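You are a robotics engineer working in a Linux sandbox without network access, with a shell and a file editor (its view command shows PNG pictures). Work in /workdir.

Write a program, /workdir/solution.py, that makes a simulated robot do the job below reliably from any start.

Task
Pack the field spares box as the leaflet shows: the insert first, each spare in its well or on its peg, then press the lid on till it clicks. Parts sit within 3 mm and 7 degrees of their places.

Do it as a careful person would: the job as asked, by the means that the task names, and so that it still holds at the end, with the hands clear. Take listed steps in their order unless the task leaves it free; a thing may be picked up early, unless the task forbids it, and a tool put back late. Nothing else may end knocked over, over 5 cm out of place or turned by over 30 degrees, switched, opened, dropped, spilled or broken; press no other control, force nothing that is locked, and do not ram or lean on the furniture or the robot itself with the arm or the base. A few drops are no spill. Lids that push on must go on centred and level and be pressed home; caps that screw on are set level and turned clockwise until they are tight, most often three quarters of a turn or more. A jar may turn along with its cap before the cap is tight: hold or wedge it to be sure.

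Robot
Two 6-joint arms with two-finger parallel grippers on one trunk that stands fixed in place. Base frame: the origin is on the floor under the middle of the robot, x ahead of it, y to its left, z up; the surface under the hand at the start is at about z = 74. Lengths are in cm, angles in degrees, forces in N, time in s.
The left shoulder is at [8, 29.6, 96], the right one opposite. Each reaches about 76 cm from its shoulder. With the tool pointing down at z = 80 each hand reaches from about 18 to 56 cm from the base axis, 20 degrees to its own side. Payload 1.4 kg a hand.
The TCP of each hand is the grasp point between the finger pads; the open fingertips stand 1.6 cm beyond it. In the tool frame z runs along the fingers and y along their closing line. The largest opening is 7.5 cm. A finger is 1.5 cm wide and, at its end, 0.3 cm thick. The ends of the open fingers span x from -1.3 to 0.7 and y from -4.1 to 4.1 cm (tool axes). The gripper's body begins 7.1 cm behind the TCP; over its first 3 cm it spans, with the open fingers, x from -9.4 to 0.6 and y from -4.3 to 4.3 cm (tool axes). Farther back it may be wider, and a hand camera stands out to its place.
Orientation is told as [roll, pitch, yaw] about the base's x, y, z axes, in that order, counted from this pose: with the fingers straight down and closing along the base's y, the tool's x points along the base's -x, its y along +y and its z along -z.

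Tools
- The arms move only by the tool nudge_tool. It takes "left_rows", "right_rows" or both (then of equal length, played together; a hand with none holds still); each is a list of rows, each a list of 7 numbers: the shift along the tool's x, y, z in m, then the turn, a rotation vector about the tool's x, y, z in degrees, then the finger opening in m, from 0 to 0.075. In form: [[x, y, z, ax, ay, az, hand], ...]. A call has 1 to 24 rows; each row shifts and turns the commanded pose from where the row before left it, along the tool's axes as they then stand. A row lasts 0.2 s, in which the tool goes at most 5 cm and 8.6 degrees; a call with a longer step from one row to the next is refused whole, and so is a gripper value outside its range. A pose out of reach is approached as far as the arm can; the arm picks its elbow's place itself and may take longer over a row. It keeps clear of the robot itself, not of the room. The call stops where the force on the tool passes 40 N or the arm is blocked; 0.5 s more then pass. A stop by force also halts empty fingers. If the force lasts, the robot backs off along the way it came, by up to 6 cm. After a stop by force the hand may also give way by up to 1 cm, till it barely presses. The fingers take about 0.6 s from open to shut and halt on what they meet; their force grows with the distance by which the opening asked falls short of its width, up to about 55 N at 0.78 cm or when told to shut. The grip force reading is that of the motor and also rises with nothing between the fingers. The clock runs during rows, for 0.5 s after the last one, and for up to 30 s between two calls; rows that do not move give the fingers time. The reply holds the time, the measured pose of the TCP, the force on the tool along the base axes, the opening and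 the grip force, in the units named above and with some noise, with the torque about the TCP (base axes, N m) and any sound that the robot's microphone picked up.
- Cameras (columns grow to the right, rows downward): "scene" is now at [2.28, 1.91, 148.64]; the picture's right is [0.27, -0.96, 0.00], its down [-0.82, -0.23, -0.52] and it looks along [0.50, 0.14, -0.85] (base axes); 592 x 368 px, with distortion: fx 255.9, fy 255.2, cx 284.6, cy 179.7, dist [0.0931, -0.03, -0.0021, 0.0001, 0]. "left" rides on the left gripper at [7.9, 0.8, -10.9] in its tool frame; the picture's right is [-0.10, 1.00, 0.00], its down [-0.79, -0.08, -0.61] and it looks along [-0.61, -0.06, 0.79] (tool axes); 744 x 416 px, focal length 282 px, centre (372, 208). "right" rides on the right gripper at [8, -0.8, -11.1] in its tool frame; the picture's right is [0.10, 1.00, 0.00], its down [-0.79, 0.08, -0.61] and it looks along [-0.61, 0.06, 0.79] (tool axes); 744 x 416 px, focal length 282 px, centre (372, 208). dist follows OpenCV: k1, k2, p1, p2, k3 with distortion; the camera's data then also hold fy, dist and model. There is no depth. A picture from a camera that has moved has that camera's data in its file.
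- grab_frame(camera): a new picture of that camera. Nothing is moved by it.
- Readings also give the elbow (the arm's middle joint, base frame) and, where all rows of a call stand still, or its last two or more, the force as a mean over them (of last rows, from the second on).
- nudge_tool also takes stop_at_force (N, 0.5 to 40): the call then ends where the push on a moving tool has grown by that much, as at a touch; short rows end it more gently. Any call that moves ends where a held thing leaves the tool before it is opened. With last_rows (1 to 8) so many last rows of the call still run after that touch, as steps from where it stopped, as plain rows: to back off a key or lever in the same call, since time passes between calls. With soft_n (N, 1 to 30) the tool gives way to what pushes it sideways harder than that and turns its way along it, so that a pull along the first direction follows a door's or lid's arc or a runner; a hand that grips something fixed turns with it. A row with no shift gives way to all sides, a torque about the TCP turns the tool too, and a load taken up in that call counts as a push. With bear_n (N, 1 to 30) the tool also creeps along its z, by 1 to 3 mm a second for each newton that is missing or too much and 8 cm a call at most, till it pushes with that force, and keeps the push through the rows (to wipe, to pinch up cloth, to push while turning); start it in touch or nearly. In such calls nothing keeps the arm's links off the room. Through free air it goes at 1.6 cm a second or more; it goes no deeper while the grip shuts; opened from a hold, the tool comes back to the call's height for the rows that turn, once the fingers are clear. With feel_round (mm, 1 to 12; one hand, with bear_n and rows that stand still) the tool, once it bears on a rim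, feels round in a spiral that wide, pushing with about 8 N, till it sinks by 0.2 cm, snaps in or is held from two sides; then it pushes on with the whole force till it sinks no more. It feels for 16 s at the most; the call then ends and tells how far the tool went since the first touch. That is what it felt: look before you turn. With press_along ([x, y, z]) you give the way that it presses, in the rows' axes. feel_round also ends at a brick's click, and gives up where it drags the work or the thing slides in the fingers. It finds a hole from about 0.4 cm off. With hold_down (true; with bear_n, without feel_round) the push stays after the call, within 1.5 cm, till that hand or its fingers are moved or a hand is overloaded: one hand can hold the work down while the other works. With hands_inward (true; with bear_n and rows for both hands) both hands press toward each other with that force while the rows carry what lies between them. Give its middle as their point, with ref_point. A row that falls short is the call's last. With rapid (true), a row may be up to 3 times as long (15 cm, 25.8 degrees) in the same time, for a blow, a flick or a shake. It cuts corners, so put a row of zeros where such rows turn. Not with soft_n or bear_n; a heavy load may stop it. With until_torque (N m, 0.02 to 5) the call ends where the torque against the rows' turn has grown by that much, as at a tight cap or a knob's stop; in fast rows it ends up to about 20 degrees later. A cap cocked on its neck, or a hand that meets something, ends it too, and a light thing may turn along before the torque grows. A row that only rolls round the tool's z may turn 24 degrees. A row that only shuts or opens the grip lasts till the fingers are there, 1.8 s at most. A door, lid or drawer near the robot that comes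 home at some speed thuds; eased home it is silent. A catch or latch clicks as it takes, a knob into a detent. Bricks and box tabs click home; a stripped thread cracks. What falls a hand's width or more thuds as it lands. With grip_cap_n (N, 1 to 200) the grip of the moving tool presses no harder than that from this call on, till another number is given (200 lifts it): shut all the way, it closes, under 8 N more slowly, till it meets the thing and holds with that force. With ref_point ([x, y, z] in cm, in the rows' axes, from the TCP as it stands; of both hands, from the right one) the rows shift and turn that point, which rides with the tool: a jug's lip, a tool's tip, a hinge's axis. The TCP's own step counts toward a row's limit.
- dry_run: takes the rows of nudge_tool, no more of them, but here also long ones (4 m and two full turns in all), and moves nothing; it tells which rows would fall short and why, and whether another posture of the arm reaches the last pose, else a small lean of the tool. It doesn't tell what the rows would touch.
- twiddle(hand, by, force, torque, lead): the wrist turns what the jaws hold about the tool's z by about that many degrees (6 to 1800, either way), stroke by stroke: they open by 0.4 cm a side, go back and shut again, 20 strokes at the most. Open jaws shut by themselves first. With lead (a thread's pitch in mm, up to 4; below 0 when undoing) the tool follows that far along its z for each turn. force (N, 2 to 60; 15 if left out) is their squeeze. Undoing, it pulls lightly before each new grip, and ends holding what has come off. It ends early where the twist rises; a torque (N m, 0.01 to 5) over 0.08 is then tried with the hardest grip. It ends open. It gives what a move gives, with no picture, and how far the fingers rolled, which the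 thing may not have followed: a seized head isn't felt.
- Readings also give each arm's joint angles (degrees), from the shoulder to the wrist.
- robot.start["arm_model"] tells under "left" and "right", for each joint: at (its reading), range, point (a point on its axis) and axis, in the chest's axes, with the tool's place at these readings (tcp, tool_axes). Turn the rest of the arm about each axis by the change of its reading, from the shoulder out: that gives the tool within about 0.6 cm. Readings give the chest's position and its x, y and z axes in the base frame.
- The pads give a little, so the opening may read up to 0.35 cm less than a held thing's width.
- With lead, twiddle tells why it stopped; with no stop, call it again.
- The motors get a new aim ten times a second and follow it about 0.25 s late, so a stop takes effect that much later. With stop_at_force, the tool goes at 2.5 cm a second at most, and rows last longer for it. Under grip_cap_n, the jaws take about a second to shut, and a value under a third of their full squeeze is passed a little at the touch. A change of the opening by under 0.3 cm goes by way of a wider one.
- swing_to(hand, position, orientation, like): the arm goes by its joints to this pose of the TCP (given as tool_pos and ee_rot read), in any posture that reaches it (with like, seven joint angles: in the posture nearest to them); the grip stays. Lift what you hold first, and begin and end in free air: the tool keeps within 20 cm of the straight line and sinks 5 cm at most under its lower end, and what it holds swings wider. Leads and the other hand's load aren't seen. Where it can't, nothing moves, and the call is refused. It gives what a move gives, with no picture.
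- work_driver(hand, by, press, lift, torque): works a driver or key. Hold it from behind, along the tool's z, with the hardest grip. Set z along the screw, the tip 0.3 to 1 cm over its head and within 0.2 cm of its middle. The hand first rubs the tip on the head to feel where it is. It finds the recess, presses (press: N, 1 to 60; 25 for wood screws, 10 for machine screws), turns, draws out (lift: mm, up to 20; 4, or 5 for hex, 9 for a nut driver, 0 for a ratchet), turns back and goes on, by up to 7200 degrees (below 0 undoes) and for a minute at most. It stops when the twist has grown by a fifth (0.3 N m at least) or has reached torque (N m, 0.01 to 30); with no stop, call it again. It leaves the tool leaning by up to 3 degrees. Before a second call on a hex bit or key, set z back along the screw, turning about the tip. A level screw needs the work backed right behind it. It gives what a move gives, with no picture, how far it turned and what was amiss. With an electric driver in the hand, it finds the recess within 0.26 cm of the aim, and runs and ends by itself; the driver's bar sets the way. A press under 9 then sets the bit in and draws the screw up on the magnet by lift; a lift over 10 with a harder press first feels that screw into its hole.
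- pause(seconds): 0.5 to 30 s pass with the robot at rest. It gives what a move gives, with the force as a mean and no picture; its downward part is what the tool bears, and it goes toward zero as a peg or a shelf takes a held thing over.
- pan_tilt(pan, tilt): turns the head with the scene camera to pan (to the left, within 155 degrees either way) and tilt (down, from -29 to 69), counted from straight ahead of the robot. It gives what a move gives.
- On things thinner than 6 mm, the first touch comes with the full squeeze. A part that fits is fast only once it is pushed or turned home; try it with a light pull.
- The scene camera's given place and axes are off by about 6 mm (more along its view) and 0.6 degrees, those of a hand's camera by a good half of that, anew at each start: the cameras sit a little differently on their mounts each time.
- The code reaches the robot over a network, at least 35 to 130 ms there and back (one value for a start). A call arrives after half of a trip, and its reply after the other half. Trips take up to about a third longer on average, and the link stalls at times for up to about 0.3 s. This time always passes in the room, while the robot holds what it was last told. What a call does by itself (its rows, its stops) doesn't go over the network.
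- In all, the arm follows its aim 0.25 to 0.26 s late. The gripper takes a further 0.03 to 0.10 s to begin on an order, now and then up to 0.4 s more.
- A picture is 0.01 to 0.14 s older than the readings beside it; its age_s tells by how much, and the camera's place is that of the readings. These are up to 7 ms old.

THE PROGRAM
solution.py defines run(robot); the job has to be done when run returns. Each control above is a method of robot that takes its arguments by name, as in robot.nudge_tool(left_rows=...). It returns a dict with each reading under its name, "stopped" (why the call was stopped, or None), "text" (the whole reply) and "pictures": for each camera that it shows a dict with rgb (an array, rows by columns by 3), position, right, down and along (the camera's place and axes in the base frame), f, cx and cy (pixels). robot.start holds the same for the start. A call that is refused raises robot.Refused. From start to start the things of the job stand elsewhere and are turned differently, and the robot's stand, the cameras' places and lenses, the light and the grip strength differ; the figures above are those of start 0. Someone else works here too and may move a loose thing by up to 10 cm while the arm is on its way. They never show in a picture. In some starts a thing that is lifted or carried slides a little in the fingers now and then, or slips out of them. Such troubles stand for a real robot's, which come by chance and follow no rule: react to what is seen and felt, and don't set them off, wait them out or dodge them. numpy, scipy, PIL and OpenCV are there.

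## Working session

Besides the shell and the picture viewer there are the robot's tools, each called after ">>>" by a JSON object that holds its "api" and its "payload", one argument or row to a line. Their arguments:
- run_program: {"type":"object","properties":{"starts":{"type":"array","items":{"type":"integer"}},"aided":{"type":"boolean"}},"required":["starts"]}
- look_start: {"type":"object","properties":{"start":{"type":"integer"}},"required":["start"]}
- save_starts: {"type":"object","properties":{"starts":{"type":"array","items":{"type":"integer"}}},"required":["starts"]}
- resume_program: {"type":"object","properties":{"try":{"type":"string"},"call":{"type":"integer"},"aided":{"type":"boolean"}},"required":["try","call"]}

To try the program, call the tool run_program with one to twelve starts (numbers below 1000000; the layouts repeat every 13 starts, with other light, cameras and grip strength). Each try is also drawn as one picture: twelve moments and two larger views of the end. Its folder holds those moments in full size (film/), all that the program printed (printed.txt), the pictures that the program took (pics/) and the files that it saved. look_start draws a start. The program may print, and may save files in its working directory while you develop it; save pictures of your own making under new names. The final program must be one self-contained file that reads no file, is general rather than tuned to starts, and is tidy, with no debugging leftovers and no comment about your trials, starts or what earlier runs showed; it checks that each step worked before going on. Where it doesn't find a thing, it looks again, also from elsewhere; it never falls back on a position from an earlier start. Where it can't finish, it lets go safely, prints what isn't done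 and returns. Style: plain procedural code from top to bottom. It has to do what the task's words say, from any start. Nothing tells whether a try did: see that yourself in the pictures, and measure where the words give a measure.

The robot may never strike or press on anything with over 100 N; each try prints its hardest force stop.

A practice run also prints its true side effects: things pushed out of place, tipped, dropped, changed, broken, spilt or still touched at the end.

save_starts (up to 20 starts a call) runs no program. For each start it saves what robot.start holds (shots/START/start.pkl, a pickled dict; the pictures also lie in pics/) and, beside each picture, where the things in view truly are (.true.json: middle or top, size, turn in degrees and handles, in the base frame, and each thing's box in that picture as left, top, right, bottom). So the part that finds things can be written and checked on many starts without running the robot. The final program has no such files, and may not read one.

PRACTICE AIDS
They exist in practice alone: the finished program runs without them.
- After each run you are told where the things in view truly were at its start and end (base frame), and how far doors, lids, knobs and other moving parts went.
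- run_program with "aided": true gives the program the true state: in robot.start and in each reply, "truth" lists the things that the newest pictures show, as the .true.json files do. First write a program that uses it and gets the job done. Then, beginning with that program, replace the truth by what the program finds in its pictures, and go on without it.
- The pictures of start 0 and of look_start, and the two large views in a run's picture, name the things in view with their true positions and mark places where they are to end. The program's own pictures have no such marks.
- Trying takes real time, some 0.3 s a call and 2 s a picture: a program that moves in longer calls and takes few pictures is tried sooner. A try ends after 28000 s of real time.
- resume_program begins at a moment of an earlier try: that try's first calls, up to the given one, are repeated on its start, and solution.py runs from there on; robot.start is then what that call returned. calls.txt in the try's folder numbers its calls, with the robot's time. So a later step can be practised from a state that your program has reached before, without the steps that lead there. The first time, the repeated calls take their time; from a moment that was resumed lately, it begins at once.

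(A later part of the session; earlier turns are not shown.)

View /tmp/p.png

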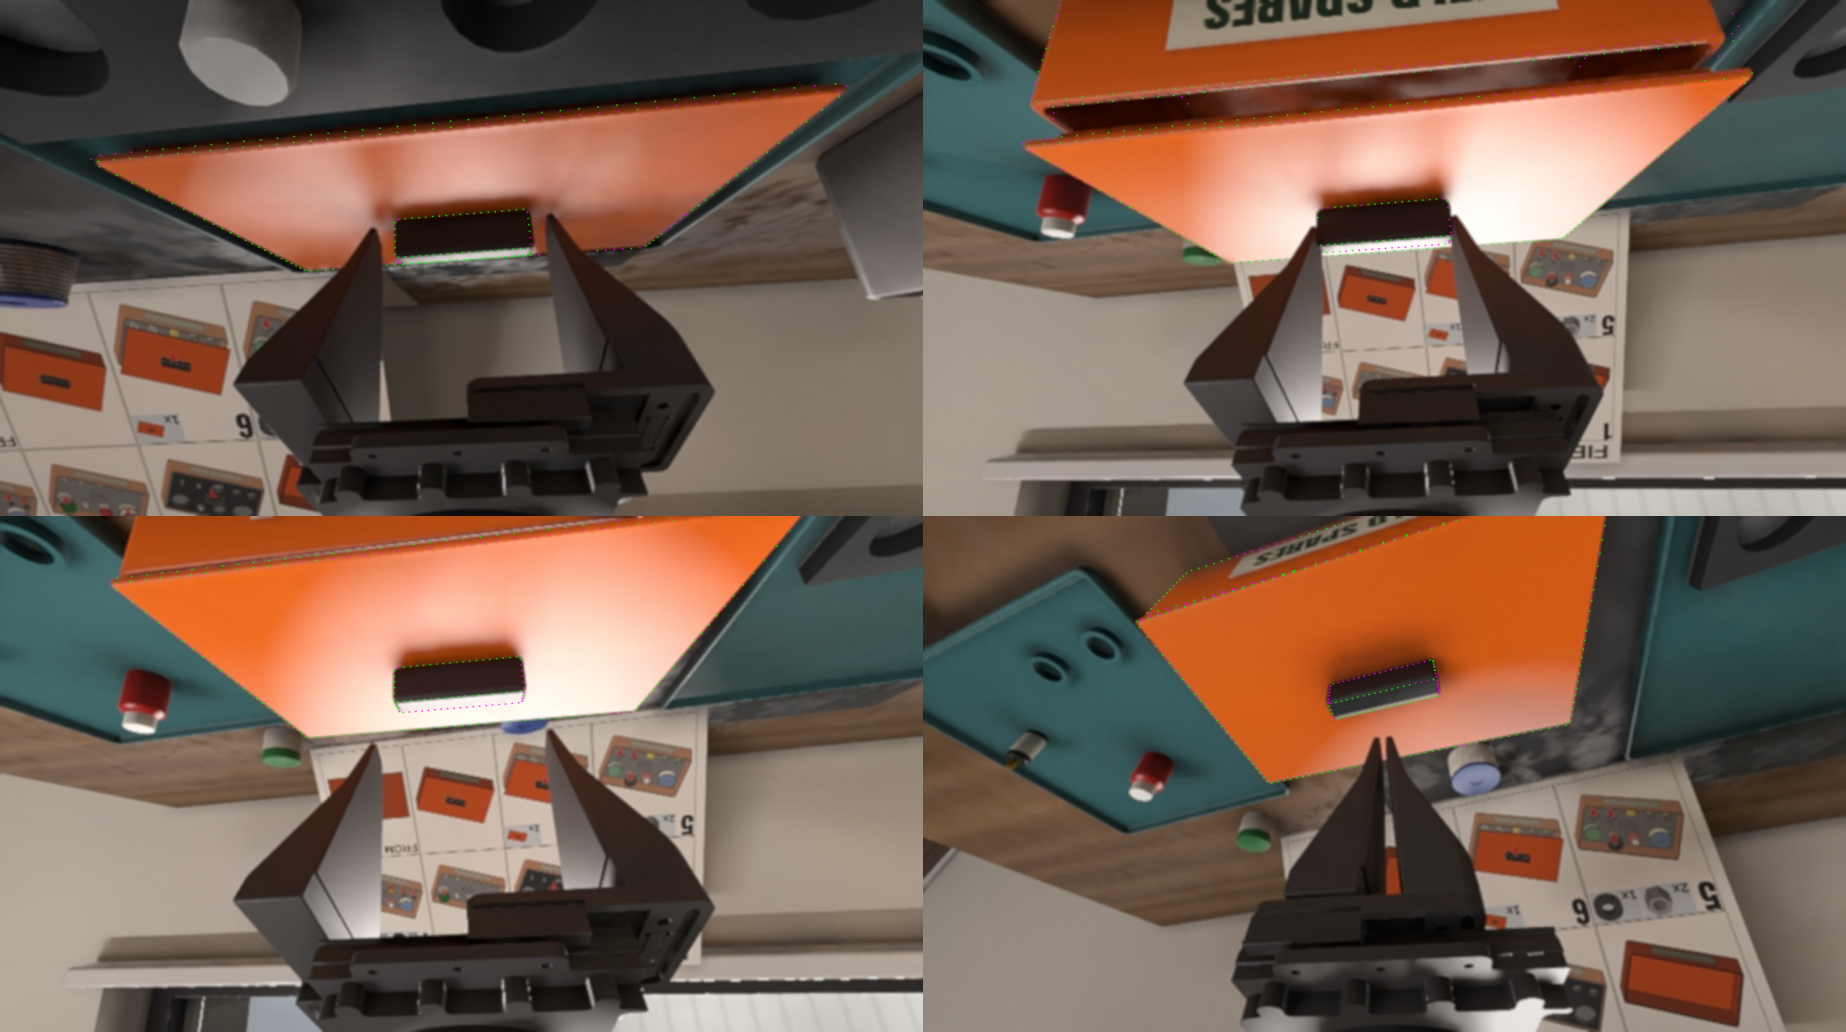

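```bash
cd /workdir; ls; wc -l src/*.py tools/*.py; cat src/a_*.py src/b_*.py
```

```text
ex1.py
ex10.py
ex11.py
ex12.py
ex13.py
ex2.py
ex3.py
ex4.py
ex5.py
ex6.py
ex7.py
ex8.py
ex9.py
pics
runs
shots
solution.py
src
start0
tools
view
   117 src/a_geometry.py
   225 src/b_models.py
   154 src/c_filter.py
   199 src/d_vision.py
    92 src/e_seeing.py
   131 src/f_finding.py
   254 src/g_motion.py
   228 src/h_plan.py
   252 src/j_handle.py
   156 src/k_job.py
    27 tools/an5.py
    94 tools/ba.py
   114 tools/ba_ins.py
    10 tools/calls.py
    61 tools/dev.py
    15 tools/devlib.py
    58 tools/edge.py
    29 tools/errfit.py
    40 tools/errfit2.py
    67 tools/exlib.py
    24 tools/find_test.py
    39 tools/kin.py
    21 tools/kin0.py
   105 tools/lib.py
    18 tools/plan_test.py
    20 tools/rect.py
    16 tools/sheet.py
  2566 total
"""Pack the field spares box: the insert, the nine spares, then the lid.

Lengths are in cm and joint angles in degrees; poses are 4 x 4 matrices.
Outline models of the things are fitted to every picture. A Kalman filter joins
the fits into one estimate of the things, the cameras and the arms' errors.
"""
import functools
import itertools

import cv2
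import numpy as np
from scipy.spatial import ConvexHull
from scipy.spatial.transform import Rotation

# ---------------------------------------------------------------- geometry

TABLE = 74.0
TRAY_FLOOR = 0.4
SIDE = {'left': 1, 'right': -1}
DOWN = np.diag([-1.0, 1.0, -1.0, 1.0])
JOINT_LOW = np.array([-148, -88, 2, -88, 2, -118])
JOINT_HIGH = np.array([173, 118, 175, 88, 178, 118])
UPPER_ARM, FOREARM, FOREARM_BEND = 26.4, np.hypot(24.5, 6), np.arctan2(6, 24.5)


def unit(v):
    return v / (np.linalg.norm(v, axis=-1, keepdims=True) + 1e-12)


def shift(x=0.0, y=0.0, z=0.0):
    pose = np.eye(4)
    pose[:3, 3] = x, y, z
    return pose


def turn(axis, degrees):
    return as_pose(np.r_[0, 0, 0, np.eye(3)['xyz'.index(axis)] * np.radians(degrees)])


def as_pose(step):
    """The pose for a shift and a rotation vector (radians)."""
    pose = shift(*step[:3])
    pose[:3, :3] = cv2.Rodrigues(np.array(step[3:], float))[0]
    return pose


def as_step(pose):
    return np.r_[pose[:3, 3], Rotation.from_matrix(pose[:3, :3]).as_rotvec()]


def inverse(pose):
    back = np.eye(4)
    back[:3, :3] = pose[:3, :3].T
    back[:3, 3] = -pose[:3, 3] @ pose[:3, :3]
    return back


def carry(pose, points):
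    return points @ pose[:3, :3].T + pose[:3, 3]


def adjoint(pose):
    """Turns a small step in a pose's own axes into a twist in its parent's."""
    matrix = np.zeros((6, 6))
    matrix[:3, :3] = matrix[3:, 3:] = pose[:3, :3]
    matrix[:3, 3:] = np.cross(pose[:3, 3], pose[:3, :3].T).T
    return matrix


def heading(pose):
    return np.degrees(np.arctan2(pose[1, 0], pose[0, 0]))


def lean(pose):
    return np.degrees(np.arccos(np.clip(pose[2, 2], -1, 1)))


def tool_pose(position, yaw, tilt, roll=0.0):
    """Fingers down, leaning by tilt toward yaw, with the camera on the near side."""
    return shift(*position) @ turn('z', yaw) @ turn('y', -tilt) @ DOWN @ turn('z', roll)


def arm_chain(hand, joints):
    """The tool's pose, and each joint's axis and a point on it."""
    side = SIDE[hand]
    axes = np.array([[0, 0, -side], [0, 1, 0], [0, 1, 0], [0, 1, 0], [side, 0, 0], [0, 0, side]], float)
    links = [(6, 30 * side, 96), (2, 0, 0), (0, 0, UPPER_ARM), (24.5, 0, 6), (0, 0, -7.4), (0, 0, 0)]
    angles = np.radians(joints - np.array([0, 0, 90, 90, 90, 0]))
    pose, points = np.eye(4), np.zeros((6, 3))
    for j in range(6):
        pose = pose @ as_pose(np.r_[links[j], axes[j] * angles[j]])
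        axes[j], points[j] = pose[:3, :3] @ axes[j], pose[:3, 3]
    return pose @ shift(-4.4, 0, -16.63) @ DOWN, axes, points


def joints_for(hand, poses):
    """Joint angles for one tool pose or an array of them; NaN beyond the arm's length."""
    side = SIDE[hand]
    x_axis, y_axis, z_axis, place = (poses[..., :3, k] for k in range(4))
    wrist = place - 16.63 * z_axis - 4.4 * x_axis - [6, 30 * side, 96]
    azimuth = np.arctan2(wrist[..., 1], wrist[..., 0])
    cos, sin = np.cos(azimuth), np.sin(azimuth)
    out_z = cos * z_axis[..., 0] + sin * z_axis[..., 1]
    across_x, across_y, across_z = (cos * a[..., 1] - sin * a[..., 0] for a in (x_axis, y_axis, z_axis))
    pitch = np.arctan2(-out_z, -z_axis[..., 2])
    out = np.hypot(wrist[..., 0], wrist[..., 1]) - 2 + 7.4 * np.sin(pitch)
    up = wrist[..., 2] + 7.4 * np.cos(pitch)
    fold = (out ** 2 + up ** 2 - UPPER_ARM ** 2 - FOREARM ** 2) / (2 * UPPER_ARM * FOREARM)
    bend = np.arccos(np.where(np.abs(fold) < 1, fold, np.nan))
    shoulder = np.arctan2(out, up) - np.arctan2(FOREARM * np.sin(bend), UPPER_ARM + FOREARM * np.cos(bend))
    elbow = bend + FOREARM_BEND
    return np.degrees(np.stack([
        -side * azimuth, shoulder, elbow, np.pi + pitch - shoulder - elbow,
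        np.pi / 2 + side * np.arcsin(np.clip(across_z, -1, 1)),
        side * np.arctan2(-across_x, across_y)], axis=-1))


# ---------------------------------------------------------------- models
# A model has creases (points with their direction), skin (points with their
# normal, colour and whether the surface is curved) and convex solids (planes).

ANY, ORANGE, RED, YELLOW, GREEN, BLUE, TEAL, PALE, DARK, GREY = range(10)
# Hue, half its range, then the ranges of saturation and brightness, for each colour from ORANGE on.
COLOURS = [(17, 11, 0.5, 1, 0.35, 1), (3, 10, 0.55, 1, 0.2, 1), (49, 9, 0.5, 1, 0.45, 1), (118, 30, 0.15, 1, 0.2, 1),
           (222, 20, 0.2, 1, 0.25, 1), (178, 28, 0.15, 1, 0.15, 1), (0, 180, 0, 0.42, 0.35, 1),
           (0, 180, 0, 1, 0, 0.24), (0, 180, 0, 0.27, 0, 1)]
BOX = dict(length=20.95, width=12.55, height=5.75, wall=0.27, floor=0.18)
INSERT = dict(length=20.12, width=11.73, foot=0.4, well=0.3, top=1.42, peg=2.72, rib=(0, -0.3, 3.28, 0.88, 3.92))
LID = dict(length=21.0, width=12.65, plug=0.6, top=0.8, handle=(0, 0, 5.75, 1.05, 2.55))
# Each spare's seat in the leaflet's order: kind, x and y on the insert, radius of the well or peg.
SEATS = [
    ('pot', 7.2, 2.8, 1.84), ('oil', -1.8, 3.4, 1.34), ('reel', -7.0, 2.6, 2.14),
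    ('primer', -0.4, -3.6, 1.14), ('filter', -8.0, -3.4, 0.78), ('filter', -4.6, -3.4, 0.78),
    ('nut', 4.0, -3.4, 0.39), ('nut', 7.8, -3.4, 0.39), ('sprocket', 2.6, 3.4, 0.72)]
ON_PEG = ('nut', 'sprocket')
# Turned shapes from the foot up: radius, height, and the colour up to the next point.
PROFILES = {
    'pot': [(1.8, 0, PALE), (1.8, 2.2, GREEN), (1.8, 3.1, GREEN), (0, 3.1, ANY)],
    'oil': [(1.27, 0, RED), (1.27, 2.6, RED), (1.18, 2.85, RED), (0.88, 3.0, PALE), (0.88, 3.92, PALE), (0, 3.92, ANY)],
    'reel': [(2.1, 0, BLUE), (2.1, 0.31, PALE), (2.1, 2.73, BLUE), (2.1, 3.01, BLUE), (0, 3.01, ANY)],
    'primer': [(1.08, 0, DARK), (1.08, 1.27, ANY), (0.99, 1.27, YELLOW), (0.99, 2.25, YELLOW), (0.87, 2.64, YELLOW),
               (0.64, 2.92, YELLOW), (0.29, 3.07, YELLOW), (0, 3.11, ANY)],
    'filter': [(0.74, 0, DARK), (0.74, 0.35, PALE), (0.74, 2.4, DARK), (0.74, 2.86, GREY), (0.23, 2.86, ANY),
               (0.23, 3.63, ANY), (0, 3.63, ANY)],
    'sprocket': [(1.65, 0, DARK), (1.65, 1.24, GREY), (0.75, 1.24, DARK), (0, 1.24, ANY)]}
NUT = dict(flats=1.64, height=1.6, hole=0.48)
# A finger from its tip back: z, its two edges along x, and its thickness.
FINGER = [(1.55, -0.43, 0.72, 0.24), (-1.05, -2.4, 0.72, 0.67), (-4.4, -4.8, 0.72, 2.0), (-7.1, -7.0, 0.72, 2.1)]
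OPEN = 7.5


def new_model():
    return dict(creases=[], skin=[], solids=[])


def spread(start, end, step):
    """Evenly spaced points between two ends."""
    count = max(1, round(np.linalg.norm(np.subtract(end, start)) / step))
    return start + np.outer((np.arange(count) + 0.5) / count, np.subtract(end, start))


def circle(count):
    angle = np.arange(count) * 2 * np.pi / count
    return np.c_[np.cos(angle), np.sin(angle), np.zeros(count)]


def rectangle(x, y, length, width, z):
    return np.array([[x + a * length / 2, y + b * width / 2, z] for a, b in ((1, 1), (-1, 1), (-1, -1), (1, -1))])


def add_line(model, start, end, step):
    points = spread(start, end, step)
    model['creases'].append(np.c_[points, np.tile(unit(np.subtract(end, start)), (len(points), 1))])


def add_outline(model, corners, step):
    for start, end in zip(corners, np.roll(corners, -1, axis=0)):
        add_line(model, start, end, step)


def add_circle(model, centre, radius):
    ring = circle(int(np.clip(radius * 24, 12, 36)))
    model['creases'].append(np.c_[centre + radius * ring, np.cross([0, 0, 1], ring)])


def add_skin(model, points, normals, colour, curved=False):
    ones = np.ones((len(points), 1))
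    model['skin'].append(np.c_[points, ones * normals, ones * colour, ones * curved])


def add_face(model, corners, colour, step):
    """Colour samples on a rectangle whose corners run anticlockwise seen from outside."""
    along, across = corners[1] - corners[0], corners[3] - corners[0]
    points = spread(corners[0], corners[1], step)[:, None] + spread(np.zeros(3), across, step)
    add_skin(model, points.reshape(-1, 3), unit(np.cross(along, across)), colour)


def add_solid(model, corners):
    model['solids'].append(np.unique(ConvexHull(corners).equations.round(6), axis=0))
    model.setdefault('corners', []).append(corners)


def add_prism(model, foot, height, colour, step):
    top = foot + [0, 0, height]
    add_solid(model, np.r_[foot, top])
    add_outline(model, foot, step)
    add_outline(model, top, step)
    for k in range(len(foot)):
        add_line(model, foot[k], top[k], step)
        add_face(model, np.array([foot[k - 1], foot[k], top[k], top[k - 1]]), colour, 3 * step)


def add_turned(model, profile, x=0.0, y=0.0):
    ring, last = circle(36), None
    for (r0, z0, colour), (r1, z1, _) in zip(profile, profile[1:]):
        slope = unit(np.array([z1 - z0, r0 - r1]))
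        if last is None or colour != last[1] or slope @ last[0] < 0.8:
            add_circle(model, [x, y, z0], r0)
        last = slope, colour
        for r, z in spread((r0, z0), (r1, z1), 0.25):
            add_skin(model, [x, y, z] + r * ring, slope[0] * ring + [0, 0, slope[1]], colour, slope[0] > 0.1)
        if z1 > z0:
            add_solid(model, np.r_[[x, y, z0] + r0 * ring[::3], [x, y, z1] + r1 * ring[::3]])


def finished(model, symmetry):
    """Packs a model into arrays. It looks the same after a turn by symmetry degrees (0: any turn)."""
    planes = np.tile([0.0, 0.0, 0.0, -1.0], (len(model['solids']), max(map(len, model['solids'])), 1))
    for k, solid in enumerate(model['solids']):
        planes[k, :len(solid)] = solid
    corners = np.vstack(model['corners'])
    low, high = corners.min(0), corners.max(0)
    middle = (low + high) / 2
    return dict(creases=np.vstack(model['creases']), skin=np.vstack(model['skin'] or [np.zeros((0, 8))]),
                planes=planes, size=high - low, middle=middle, symmetry=symmetry,
                radius=np.linalg.norm(corners - middle, axis=1).max())


def box_model():
    model = new_model()
    length, width, height, wall, floor = BOX.values()
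    outer = rectangle(0, 0, length, width, 0)
    inner = rectangle(0, 0, length - 2 * wall, width - 2 * wall, floor)
    outer_top, inner_top = outer + [0, 0, height], inner + [0, 0, height - floor]
    for outline in (outer, outer_top, inner_top, inner):
        add_outline(model, outline, 0.5)
    for k in range(4):
        add_line(model, outer[k], outer_top[k], 0.5)
        add_solid(model, np.array([c[j] for c in (outer, outer_top, inner_top, inner) for j in (k - 1, k)]))
        add_face(model, np.array([inner[k], inner[k - 1], inner_top[k - 1], inner_top[k]]), ORANGE, 2)
        if k % 2 == 0:
            add_face(model, np.array([outer[k - 1], outer[k], outer_top[k], outer_top[k - 1]]), ORANGE, 2)
    add_face(model, inner, ORANGE, 2)
    return finished(model, 180)


def insert_model():
    model = new_model()
    length, width, top = INSERT['length'], INSERT['width'], INSERT['top']
    add_prism(model, rectangle(0, 0, length, width, 0), top, DARK, 0.5)
    add_face(model, rectangle(0, 0, length, width, top), GREY, 1.5)
    add_prism(model, rectangle(*INSERT['rib'][:4], top), INSERT['rib'][4] - top, DARK, 0.4)
    for kind, x, y, radius in SEATS:
        if kind in ON_PEG:
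            add_turned(model, [(radius, top, ANY), (radius, INSERT['peg'], ANY), (0, INSERT['peg'], ANY)], x, y)
        else:
            add_circle(model, [x, y, top], radius)
    return finished(model, 360)


def lid_model():
    model = new_model()
    length, width, plug, top = LID['length'], LID['width'], LID['plug'], LID['top']
    add_prism(model, rectangle(0, 0, length, width, plug), top - plug, ORANGE, 0.5)
    add_face(model, rectangle(0, 0, length, width, top), ORANGE, 1.5)
    add_solid(model, np.vstack([rectangle(0, 0, length - 2 * BOX['wall'], width - 2 * BOX['wall'], z) for z in (0, plug)]))
    add_prism(model, rectangle(*LID['handle'][:4], top), LID['handle'][4] - top, DARK, 0.3)
    return finished(model, 180)


def tray_model(length, width, rings=()):
    model = new_model()
    outer = rectangle(0, 0, length, width, 0)
    inner = rectangle(0, 0, length - 1, width - 1, TRAY_FLOOR)
    outer_top, inner_top = outer + [0, 0, 1.2], inner + [0, 0, 1.2 - TRAY_FLOOR]
    for outline in (outer, outer_top - [0, 0, 0.1], inner):
        add_outline(model, outline, 0.7)
    for k in range(4):
        add_solid(model, np.array([c[j] for c in (outer, outer_top, inner_top, inner) for j in (k - 1, k)]))
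        add_skin(model, spread(inner_top[k - 1], inner_top[k], 1.5) * [1.02, 1.02, 1], [0, 0, 1], TEAL)
    add_solid(model, np.r_[inner, inner - [0, 0, TRAY_FLOOR]])
    for x, y in rings:
        add_turned(model, [(1.1, TRAY_FLOOR, ANY), (1.1, 1.2, ANY), (0, 1.2, ANY)], x, y)
    if rings:
        add_face(model, inner, TEAL, 3)
    return finished(model, 360 if rings else 180)


def nut_model():
    model = new_model()
    flats, height, hole = NUT.values()
    add_prism(model, carry(turn('z', 30), circle(6)) * flats / np.sqrt(3), height, ANY, 0.2)
    add_circle(model, [0, 0, height], hole)
    add_skin(model, circle(12) * (hole + flats / 2) / 2 + [0, 0, height], [0, 0, 1], GREY)
    return finished(model, 60)


def turned_model(profile):
    model = new_model()
    add_turned(model, profile)
    return finished(model, 0)


def finger_sections(opening, side):
    return np.array([[[x, side * (opening / 2 + y), z] for x, y in ((back, 0), (front, 0), (front, thick), (back, thick))]
                     for z, back, front, thick in FINGER])


def gripper_model(opening):
    model = new_model()
    for side in (1, -1):
        sections = finger_sections(opening, side)
        add_outline(model, sections[0], 0.15)
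        for k in range(len(sections) - 1):
            add_solid(model, sections[k:k + 2].reshape(-1, 3))
            if k < 2:
                add_line(model, sections[k, 0], sections[k + 1, 0], 0.2)
                add_line(model, sections[k, 2], sections[k + 1, 2], 0.2)
    add_solid(model, np.r_[rectangle(-4.4, 0, 10, 11, -6.6), rectangle(-4.4, 0, 10, 11, -14)])
    return finished(model, 360)


def all_models():
    models = {kind: turned_model(profile) for kind, profile in PROFILES.items()}
    models.update(box=box_model(), insert=insert_model(), lid=lid_model(), nut=nut_model())
    models['lid tray'] = tray_model(23.7, 28.7)
    models['picking tray'] = tray_model(21.7, 21.7, [(-7.25, -7.25), (-2.35, -7.25)])
    return models


MODELS = all_models()
```

```bash
cd /workdir; cat src/c_*.py src/d_*.py
```

```text
# ---------------------------------------------------------------- the estimate
# Frames hang on one another: a thing on the room, on the box or on a hand; a
# hand on its arm's foot; a camera on its hand. Each has six error states, and
# each arm sixteen more: joint offsets, flex under its weight and gear play.

ARM_SPREAD = np.r_[1, 1, 1, 3, 3, 4, [0.3] * 4, [0.05] * 6]
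ARM_USUAL = np.r_[[0.0] * 6, 0.2, 0.3, 0.35, 0.5, 0.18, 0.07, 0.05, 0.07, 0.13, 0.1]
WOBBLE = np.diag(np.r_[[0.04] * 3, np.radians([0.12] * 3)] ** 2)
STATES = 200
FRAMES, ARMS, STATE = {}, {}, {}


def doubt(across, up, tilt, yaw, axes=np.eye(4)):
    """The covariance of a pose, from its standard deviations in the given axes."""
    factor = adjoint(axes) * np.r_[across, across, up, np.radians([tilt, tilt, yaw])]
    return factor @ factor.T


def room_axes(pose):
    """The room's axes at a pose's origin, as seen from that pose."""
    return inverse(pose) @ shift(*pose[:3, 3])


def set_frame(name, parent, pose, cov, **more):
    """Places a frame anew, forgetting what was known of it."""
    if name not in FRAMES:
        first = 2 * len(ARM_SPREAD) + 6 * len(FRAMES)
        FRAMES[name] = dict(states=slice(first, first + 6))
    FRAMES[name].update(more, parent=parent, pose=pose)
    own = FRAMES[name]['states']
    STATE['cov'][own] = STATE['cov'][:, own] = 0
    STATE['cov'][own, own] = cov


def is_lost(name):
    """Whether a frame's place is unknown, or that of one it hangs on."""
    return name is not None and (name not in FRAMES or FRAMES[name].get('lost') or is_lost(FRAMES[name]['parent']))


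def loosen(name, cov):
    own = FRAMES[name]['states']
    STATE['cov'][own, own] += cov


def rehang(name, parent):
    """Hangs a frame on another parent without moving it or losing what is known."""
    pose, slope = between(parent, name)
    change = np.eye(STATES)
    change[FRAMES[name]['states']] = slope
    STATE['cov'] = change @ STATE['cov'] @ change.T
    FRAMES[name].update(parent=parent, pose=pose)


def joint_errors(hand, joints, lag):
    """How each of an arm's states adds to its joint angles."""
    tool, axes, points = arm_chain(hand, joints)
    weight_at = carry(tool, np.array([2.0, 0, -11]))
    lever = np.einsum('ij,ij->i', axes, np.cross(weight_at - points, [0, 0, -1])) / [1, 40, 25, 10, 10, 1]
    return np.c_[np.eye(6), np.diag(lever)[:, 1:5], -np.diag(np.r_[np.clip(lag[0] / 0.3, -1, 1), lag[1:]])]


def note_joints(hand, joints):
    """Takes in a reading. The part of the arm's error that follows no rule fades as it moves or is led anew."""
    arm, own = ARMS[hand], FRAMES[hand]['states']
    lag = arm['command'] - joints
    kept = np.exp(-np.linalg.norm(joints - arm['joints']) / 25 - np.linalg.norm(lag - arm['lag']) / 12)
    STATE['cov'][own] *= kept
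    STATE['cov'][:, own] *= kept
    loosen(hand, WOBBLE * (1 - kept ** 2))
    FRAMES[hand]['pose'] = as_pose(kept * as_step(FRAMES[hand]['pose']))
    arm.update(joints=joints, lag=lag, effect=joint_errors(hand, joints, lag), chain=None)


def locate(name):
    """A frame's pose in the room, and its twist for a change of each state."""
    if name is None:
        return np.eye(4), np.zeros((6, STATES))
    frame = FRAMES[name]
    pose, slope = locate(frame['parent'])
    if name in ARMS:
        arm = ARMS[name]
        if arm['chain'] is None:
            tool, axes, points = arm_chain(name, arm['joints'] + arm['effect'] @ arm['errors'])
            arm['chain'] = tool, np.radians(np.c_[np.cross(points, axes), axes].T) @ arm['effect']
        slope[:, arm['states']] = adjoint(pose) @ arm['chain'][1]
        pose = pose @ arm['chain'][0]
    pose = pose @ frame['pose']
    slope[:, frame['states']] = adjoint(pose)
    return pose, slope


def where(name):
    return locate(name)[0]


def between(first, second):
    """The second frame as seen from the first, and its step for a change of each state."""
    (pose_a, slope_a), (pose_b, slope_b) = locate(first), locate(second)
    return inverse(pose_a) @ pose_b, adjoint(inverse(pose_b)) @ (slope_b - slope_a)


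def learn(slope, information, pull):
    """Kalman update by a measurement of one relative pose, given in information form."""
    cov = STATE['cov']
    gain = cov @ slope.T @ np.linalg.inv(information @ slope @ cov @ slope.T + np.eye(6))
    change = gain @ pull
    cov = cov - gain @ information @ slope @ cov
    STATE['cov'] = (cov + cov.T) / 2
    for frame in FRAMES.values():
        frame['pose'] = frame['pose'] @ as_pose(change[frame['states']])
    for arm in ARMS.values():
        arm.update(errors=arm['errors'] + change[arm['states']], chain=None)


def read_tool(reply, hand):
    pose = shift(*reply[hand + '_tool_pos'])
    pose[:3, :3] = Rotation.from_euler('xyz', reply[hand + '_ee_rot'], degrees=True).as_matrix()
    return pose @ DOWN


def joints_near(hand, joints, spread_of_joints, pose):
    """The joint angles that agree best with a reading of them and a reading of the tool's pose."""
    tool, axes, points = arm_chain(hand, joints)
    weights = 1 / np.r_[[0.012] * 3, np.radians([0.04] * 3)]
    slope = np.radians(np.c_[np.cross(axes, tool[:3, 3] - points), axes]) * weights
    miss = np.r_[pose[:3, 3] - tool[:3, 3], as_step(pose @ inverse(tool))[3:]] * weights
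    return joints + np.linalg.solve(slope @ slope.T + np.eye(6) / spread_of_joints ** 2, slope @ miss)


def read_joints(reply, hand):
    return joints_near(hand, np.delete(reply[hand + '_joint angles'], 2), 0.035, read_tool(reply, hand))


def read_camera(picture):
    pose = shift(*picture['position'])
    pose[:3, :3] = Rotation.from_matrix(np.transpose([picture['right'], picture['down'], picture['along']])).as_matrix()
    return pose


def begin_estimate(start):
    FRAMES.clear()
    STATE.update(cov=np.zeros((STATES, STATES)), random=np.random.default_rng(0))
    for k, hand in enumerate(SIDE):
        tool = read_tool(start, hand)
        joints, own = read_joints(start, hand), slice(k * len(ARM_SPREAD), (k + 1) * len(ARM_SPREAD))
        mount = inverse(tool) @ read_camera(start['pictures'][hand])
        ARMS[hand] = dict(states=own, errors=ARM_USUAL.copy(), joints=joints, command=joints, lag=0, mount=mount)
        STATE['cov'][own, own] = np.diag(ARM_SPREAD ** 2)
        set_frame(hand + ' foot', None, np.eye(4), doubt(0.5, 0.5, 0.4, 0.2, shift(6, 30 * SIDE[hand], 96)))
        set_frame(hand, hand + ' foot', np.eye(4), WOBBLE, model=gripper_model(start[hand + '_grip_width']))
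        set_frame(hand + ' camera', hand, mount, doubt(0.25, 0.6, 0.35, 0.35))
        note_joints(hand, joints)


# ---------------------------------------------------------------- fitting models to a picture

def colour_maps(image):
    """For each colour, how well every pixel has it (0 to 1). Glare bleaches green and blue, and turns orange yellow."""
    hue, saturation, value = cv2.split(cv2.cvtColor(np.clip(image / 255, 0, 1), cv2.COLOR_RGB2HSV))
    maps = [np.zeros_like(hue)]
    for middle, half, dullest, richest, darkest, brightest in COLOURS:
        outside = [(np.abs((hue - middle + 180) % 360 - 180) - half) / (0.6 * half),
                   (dullest - saturation) / (0.3 * dullest + 0.05), (saturation - richest) / 0.15,
                   (darkest - value) / 0.15, (value - brightest) / 0.2]
        maps.append(np.clip(1 - np.max(outside, axis=0), 0, 1))
    glare = 0.6 * ((value > 0.75) & (saturation < 0.2))
    for colour in (GREEN, BLUE):
        maps[colour] = np.maximum(maps[colour], glare)
    maps[ORANGE] = np.maximum(maps[ORANGE], 0.7 * ((value > 0.92) & (hue < 62) & (saturation > 0.08)))
    return [colour_map.astype(np.float32) for colour_map in maps]


def prepare(camera, picture):
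    """Undistorts a picture and maps its edges (as doubled angles, at three blurs) and its colours."""
    lens = np.array([[picture['f'], 0, picture['cx'] - 0.5],
                     [0, picture.get('fy', picture['f']), picture['cy'] - 0.5], [0, 0, 1]])
    rgb = np.asarray(picture['rgb'], np.float32)
    if 'dist' in picture:
        maps = cv2.initUndistortRectifyMap(lens, np.array(picture['dist'], float), None, lens, rgb.shape[1::-1], cv2.CV_32F)
        rgb = cv2.remap(rgb, *maps, cv2.INTER_CUBIC, borderMode=cv2.BORDER_REPLICATE)
    image = cv2.GaussianBlur(rgb, (0, 0), 0.6)
    dx, dy = cv2.Scharr(image, -1, 1, 0) / 32, cv2.Scharr(image, -1, 0, 1) / 32
    xx, yy, xy = (dx * dx).sum(2), (dy * dy).sum(2), (dx * dy).sum(2)
    faint = np.hypot(1.5 * np.sqrt(np.median(xx + yy)), 0.04 * image.mean(2)).astype(np.float32)
    edges = np.dstack([xx - yy, 2 * xy]) / (xx + yy + faint ** 2 + 0.1)[..., None]
    return dict(camera=camera + ' camera', image=image, faint=faint, focal=np.diag(lens)[:2], centre=lens[:2, 2],
                edges=[edges] + [cv2.GaussianBlur(edges, (0, 0), blur) for blur in (1.2, 2.5)],
                colours=colour_maps(image))


def project(shot, points):
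    return points[..., :2] / np.maximum(points[..., 2:], 0.1) * shot['focal'] + shot['centre']


def sample(image, pixels, method=cv2.INTER_LINEAR):
    """Values at an array (rows by columns by 2) of pixel positions; zero outside the picture."""
    return cv2.remap(image, pixels.astype(np.float32), None, method)


def in_picture(shot, points, border=3):
    pixels = project(shot, points)
    last = np.array(shot['image'].shape[1::-1]) - 1
    return (points[..., 2] > 2) & (pixels > border).all(-1) & (pixels < last - border).all(-1)


def blocked(model, eye, points, grow):
    """Which points lie in or behind a model's solids, seen from eye (all in the model's axes)."""
    rays = points - eye
    nearest = np.clip(rays @ (model['middle'] - eye) / (rays * rays).sum(1), 0, 1)
    near = np.linalg.norm(eye + nearest[:, None] * rays - model['middle'], axis=1) < model['radius'] + 0.3
    result = np.zeros(len(points), bool)
    if near.any():
        normals, offsets = model['planes'][..., :3], model['planes'][..., 3] - grow
        approach = np.tensordot(rays[near], normals, (1, 2)) + 1e-9
        meets = -(normals @ eye + offsets) / approach
        enters = np.where(approach < 0, meets, 0).max(2)
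        result[near] = (enters < np.where(approach > 0, meets, 1).min(2).clip(max=1)).any(1)
    return result


def scenery(shot, without=()):
    """The models that may hide something, each with its pose in the camera's axes."""
    back = inverse(where(shot['camera']))
    return [(frame['model'], back @ where(name)) for name, frame in FRAMES.items()
            if 'model' in frame and name not in without and not is_lost(name)]


def shown_points(shot, model, pose, others, most):
    """A model's edge points and colour spots that show at this pose, and how many edge points could."""
    eye, skin = inverse(pose)[:3, 3], model['skin']
    sight = unit(eye - skin[:, :3])
    facing = (sight * skin[:, 3:6]).sum(1)
    limb = (skin[:, 7] > 0) & (np.abs(facing) < 0.087 * np.linalg.norm(sight[:, :2], axis=1))
    edges = np.r_[model['creases'], np.c_[skin[limb, :3], unit(np.cross(skin[limb, 3:6], sight[limb]))]]
    spots = skin[(facing > 0.35) & (skin[:, 6] != ANY)]
    edges, spots = edges[::len(edges) // (2 * most) + 1], spots[::len(spots) // (most // 4) + 1]
    points = np.r_[edges[:, :3], spots[:, :3]]
    bare = ~blocked(model, eye, points, -0.01)
    seen = carry(pose, points)
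    shown = bare & in_picture(shot, seen)
    for other, other_pose in others:
        if shown.any():
            camera = inverse(other_pose)
            shown[shown] = ~blocked(other, camera[:3, 3], carry(camera, seen[shown]), 0.1)
    return edges[shown[:len(edges)]], spots[shown[len(edges):]], bare[:len(edges)].sum()


def outlook(shot, group, pose, others=(), most=400):
    """What a group of models, each with its pose in the group, shows at this pose (camera axes)."""
    placed = [(model, pose @ inside) for model, inside in group]
    points, directions, spots, colours, could = [], [], [], [], 0
    for k, (model, inside) in enumerate(group):
        edge, spot, bare = shown_points(shot, *placed[k], [*others, *placed[:k], *placed[k + 1:]], most)
        points.append(carry(inside, edge[:, :3]))
        directions.append(edge[:, 3:] @ inside[:3, :3].T)
        spots.append(carry(inside, spot[:, :3]))
        colours.append(spot[:, 6].astype(int))
        could += bare
    points, directions = np.vstack(points), np.vstack(directions)
    pixels = project(shot, carry(pose, points))
    du, dv = unit(project(shot, carry(pose, points + 0.01 * directions)) - pixels).T
    return dict(points=points, pixels=pixels, normals=np.c_[dv, -du], doubled=np.c_[dv * dv - du * du, -2 * du * dv],
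                spots=np.vstack(spots), colours=np.concatenate(colours), share=len(points) / max(1, could))


def pixel_slopes(shot, pose, points, normals):
    """How far each edge point moves across its edge, in pixels, for a small step of the model."""
    seen = carry(pose, points)
    across = normals * shot['focal'] / seen[:, 2:]
    push = np.c_[across, -(across * seen[:, :2]).sum(1) / seen[:, 2]] @ pose[:3, :3]
    return np.c_[push, np.cross(points, push)]


def edge_scores(shot, view, pose, steps, blur):
    """How well the model's edges lie on the picture's after each of these steps."""
    keep = slice(None, None, len(view['points']) // 100 + 1)
    points = view['points'][keep]
    moved = points + steps[:, None, :3] + np.cross(steps[:, None, 3:], points)
    return (sample(shot['edges'][blur], project(shot, carry(pose, moved))) * view['doubled'][keep]).sum(2).mean(1)


def colour_scores(shot, view, pose, shifts):
    """How well the picture has the model's colours after each of these shifts."""
    total, weight = np.zeros(len(shifts)), 1e-9
    for colour in set(view['colours']):
        spots = view['spots'][view['colours'] == colour]
        pixels = project(shot, carry(pose, spots[::len(spots) // 16 + 1] + shifts[:, None]))
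        worth = min(len(spots), 6) * (2 if colour < PALE else 1)
        total += worth * sample(shot['colours'][colour], pixels).mean(1)
        weight += worth
    return total / weight


def rough_step(shot, view, pose, cov):
    """The likeliest of many random steps of the model, narrowed down from coarse to fine."""
    slopes = pixel_slopes(shot, pose, view['points'], view['normals'])
    stiffness = slopes.T @ slopes / len(slopes)
    vagueness = np.sqrt(np.trace(stiffness @ cov))
    best, unlikely = np.zeros(6), np.linalg.inv(cov)
    for blur, width, count in ((2, np.inf, 5000), (2, 5, 1000), (1, 2, 500)):
        if vagueness > (6 if width == np.inf else width / 2):
            narrowed = np.linalg.inv(unlikely + stiffness / width ** 2)
            steps = np.r_[[best], best + STATE['random'].normal(size=(count, 6)) @ np.linalg.cholesky(narrowed).T]
            scores = edge_scores(shot, view, pose, steps, blur) - 0.003 * ((steps @ unlikely) * steps).sum(1)
            best = steps[scores.argmax()]
    return best


def nearest_edges(shot, view, reach):
    """For each edge point, how far along its normal the picture's edge lies, and whether there is one."""
    offsets = np.arange(-reach - 1, reach + 1.01, 0.5)
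    normals = view['normals']
    line = view['pixels'][:, None] + offsets[:, None] * normals[:, None]
    along = normals[:, None, ::-1] * [1, -1]
    profile = sum(sample(shot['image'], line + k * along, cv2.INTER_CUBIC) for k in (-0.8, 0, 0.8)) / 3
    strength = np.linalg.norm(profile[:, 2:] - profile[:, :-2], axis=2) / sample(shot['faint'] + 0.3, line[:, 1:-1]).clip(0.3)
    before, here, after = strength[:, :-2], strength[:, 1:-1], strength[:, 2:]
    aligned = (sample(shot['edges'][0], line[:, 2:-2]) * view['doubled'][:, None]).sum(2)
    merit = (here >= before) & (here > after) & (aligned > 0.2)
    merit = merit * np.minimum(here, 4) * np.exp(-2 * (offsets[2:-2] / reach) ** 2)
    pick = np.arange(len(merit)), merit.argmax(1)
    between_samples = (before - after)[pick] / np.minimum((before - 2 * here + after)[pick], -1e-6) / 4
    return offsets[2:-2][pick[1]] + between_samples.clip(-0.5, 0.5), merit[pick] > 0


def fit(shot, group, pose, cov, others):
    """Fits a group of models to the picture, from a pose (camera axes) known to within cov. None if too little shows."""
    cov = cov + np.eye(6) * 1e-9
    view = outlook(shot, group, pose, others)
    if len(view['points']) < 12:
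        return None
    step = rough_step(shot, view, pose, cov)
    for reach in (4, 2.5, 1.5):
        now = pose @ as_pose(step)
        view = outlook(shot, group, now, others)
        if len(view['points']) < 12:
            return None
        gaps, found = nearest_edges(shot, view, reach)
        slopes = pixel_slopes(shot, now, view['points'], view['normals'])
        wanted = gaps + slopes @ step
        distinct = len(np.unique(view['pixels'] // 4, axis=0))
        worth = min(distinct, 40) / len(gaps) / 0.4 ** 2
        for _ in range(4):
            weights = worth * found / (1 + ((wanted - slopes @ step) / (0.3 * reach)) ** 2)
            information, pull = slopes.T @ (weights[:, None] * slopes), slopes.T @ (weights * wanted)
            step = np.linalg.solve(cov @ information + np.eye(6), cov @ pull)
    misses = wanted - slopes @ step
    return dict(view, pose=pose @ as_pose(step), information=information, pull=pull, distinct=distinct,
                misses=misses, found=found, slopes=slopes, weights=weights, wanted=wanted, step=step,  # DEV
                surprise=step @ np.linalg.solve(cov, step), edge_match=np.mean(found / (1 + (misses / 0.8) ** 4)),
                colour_match=colour_scores(shot, view, now, np.zeros((1, 3)))[0])
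```

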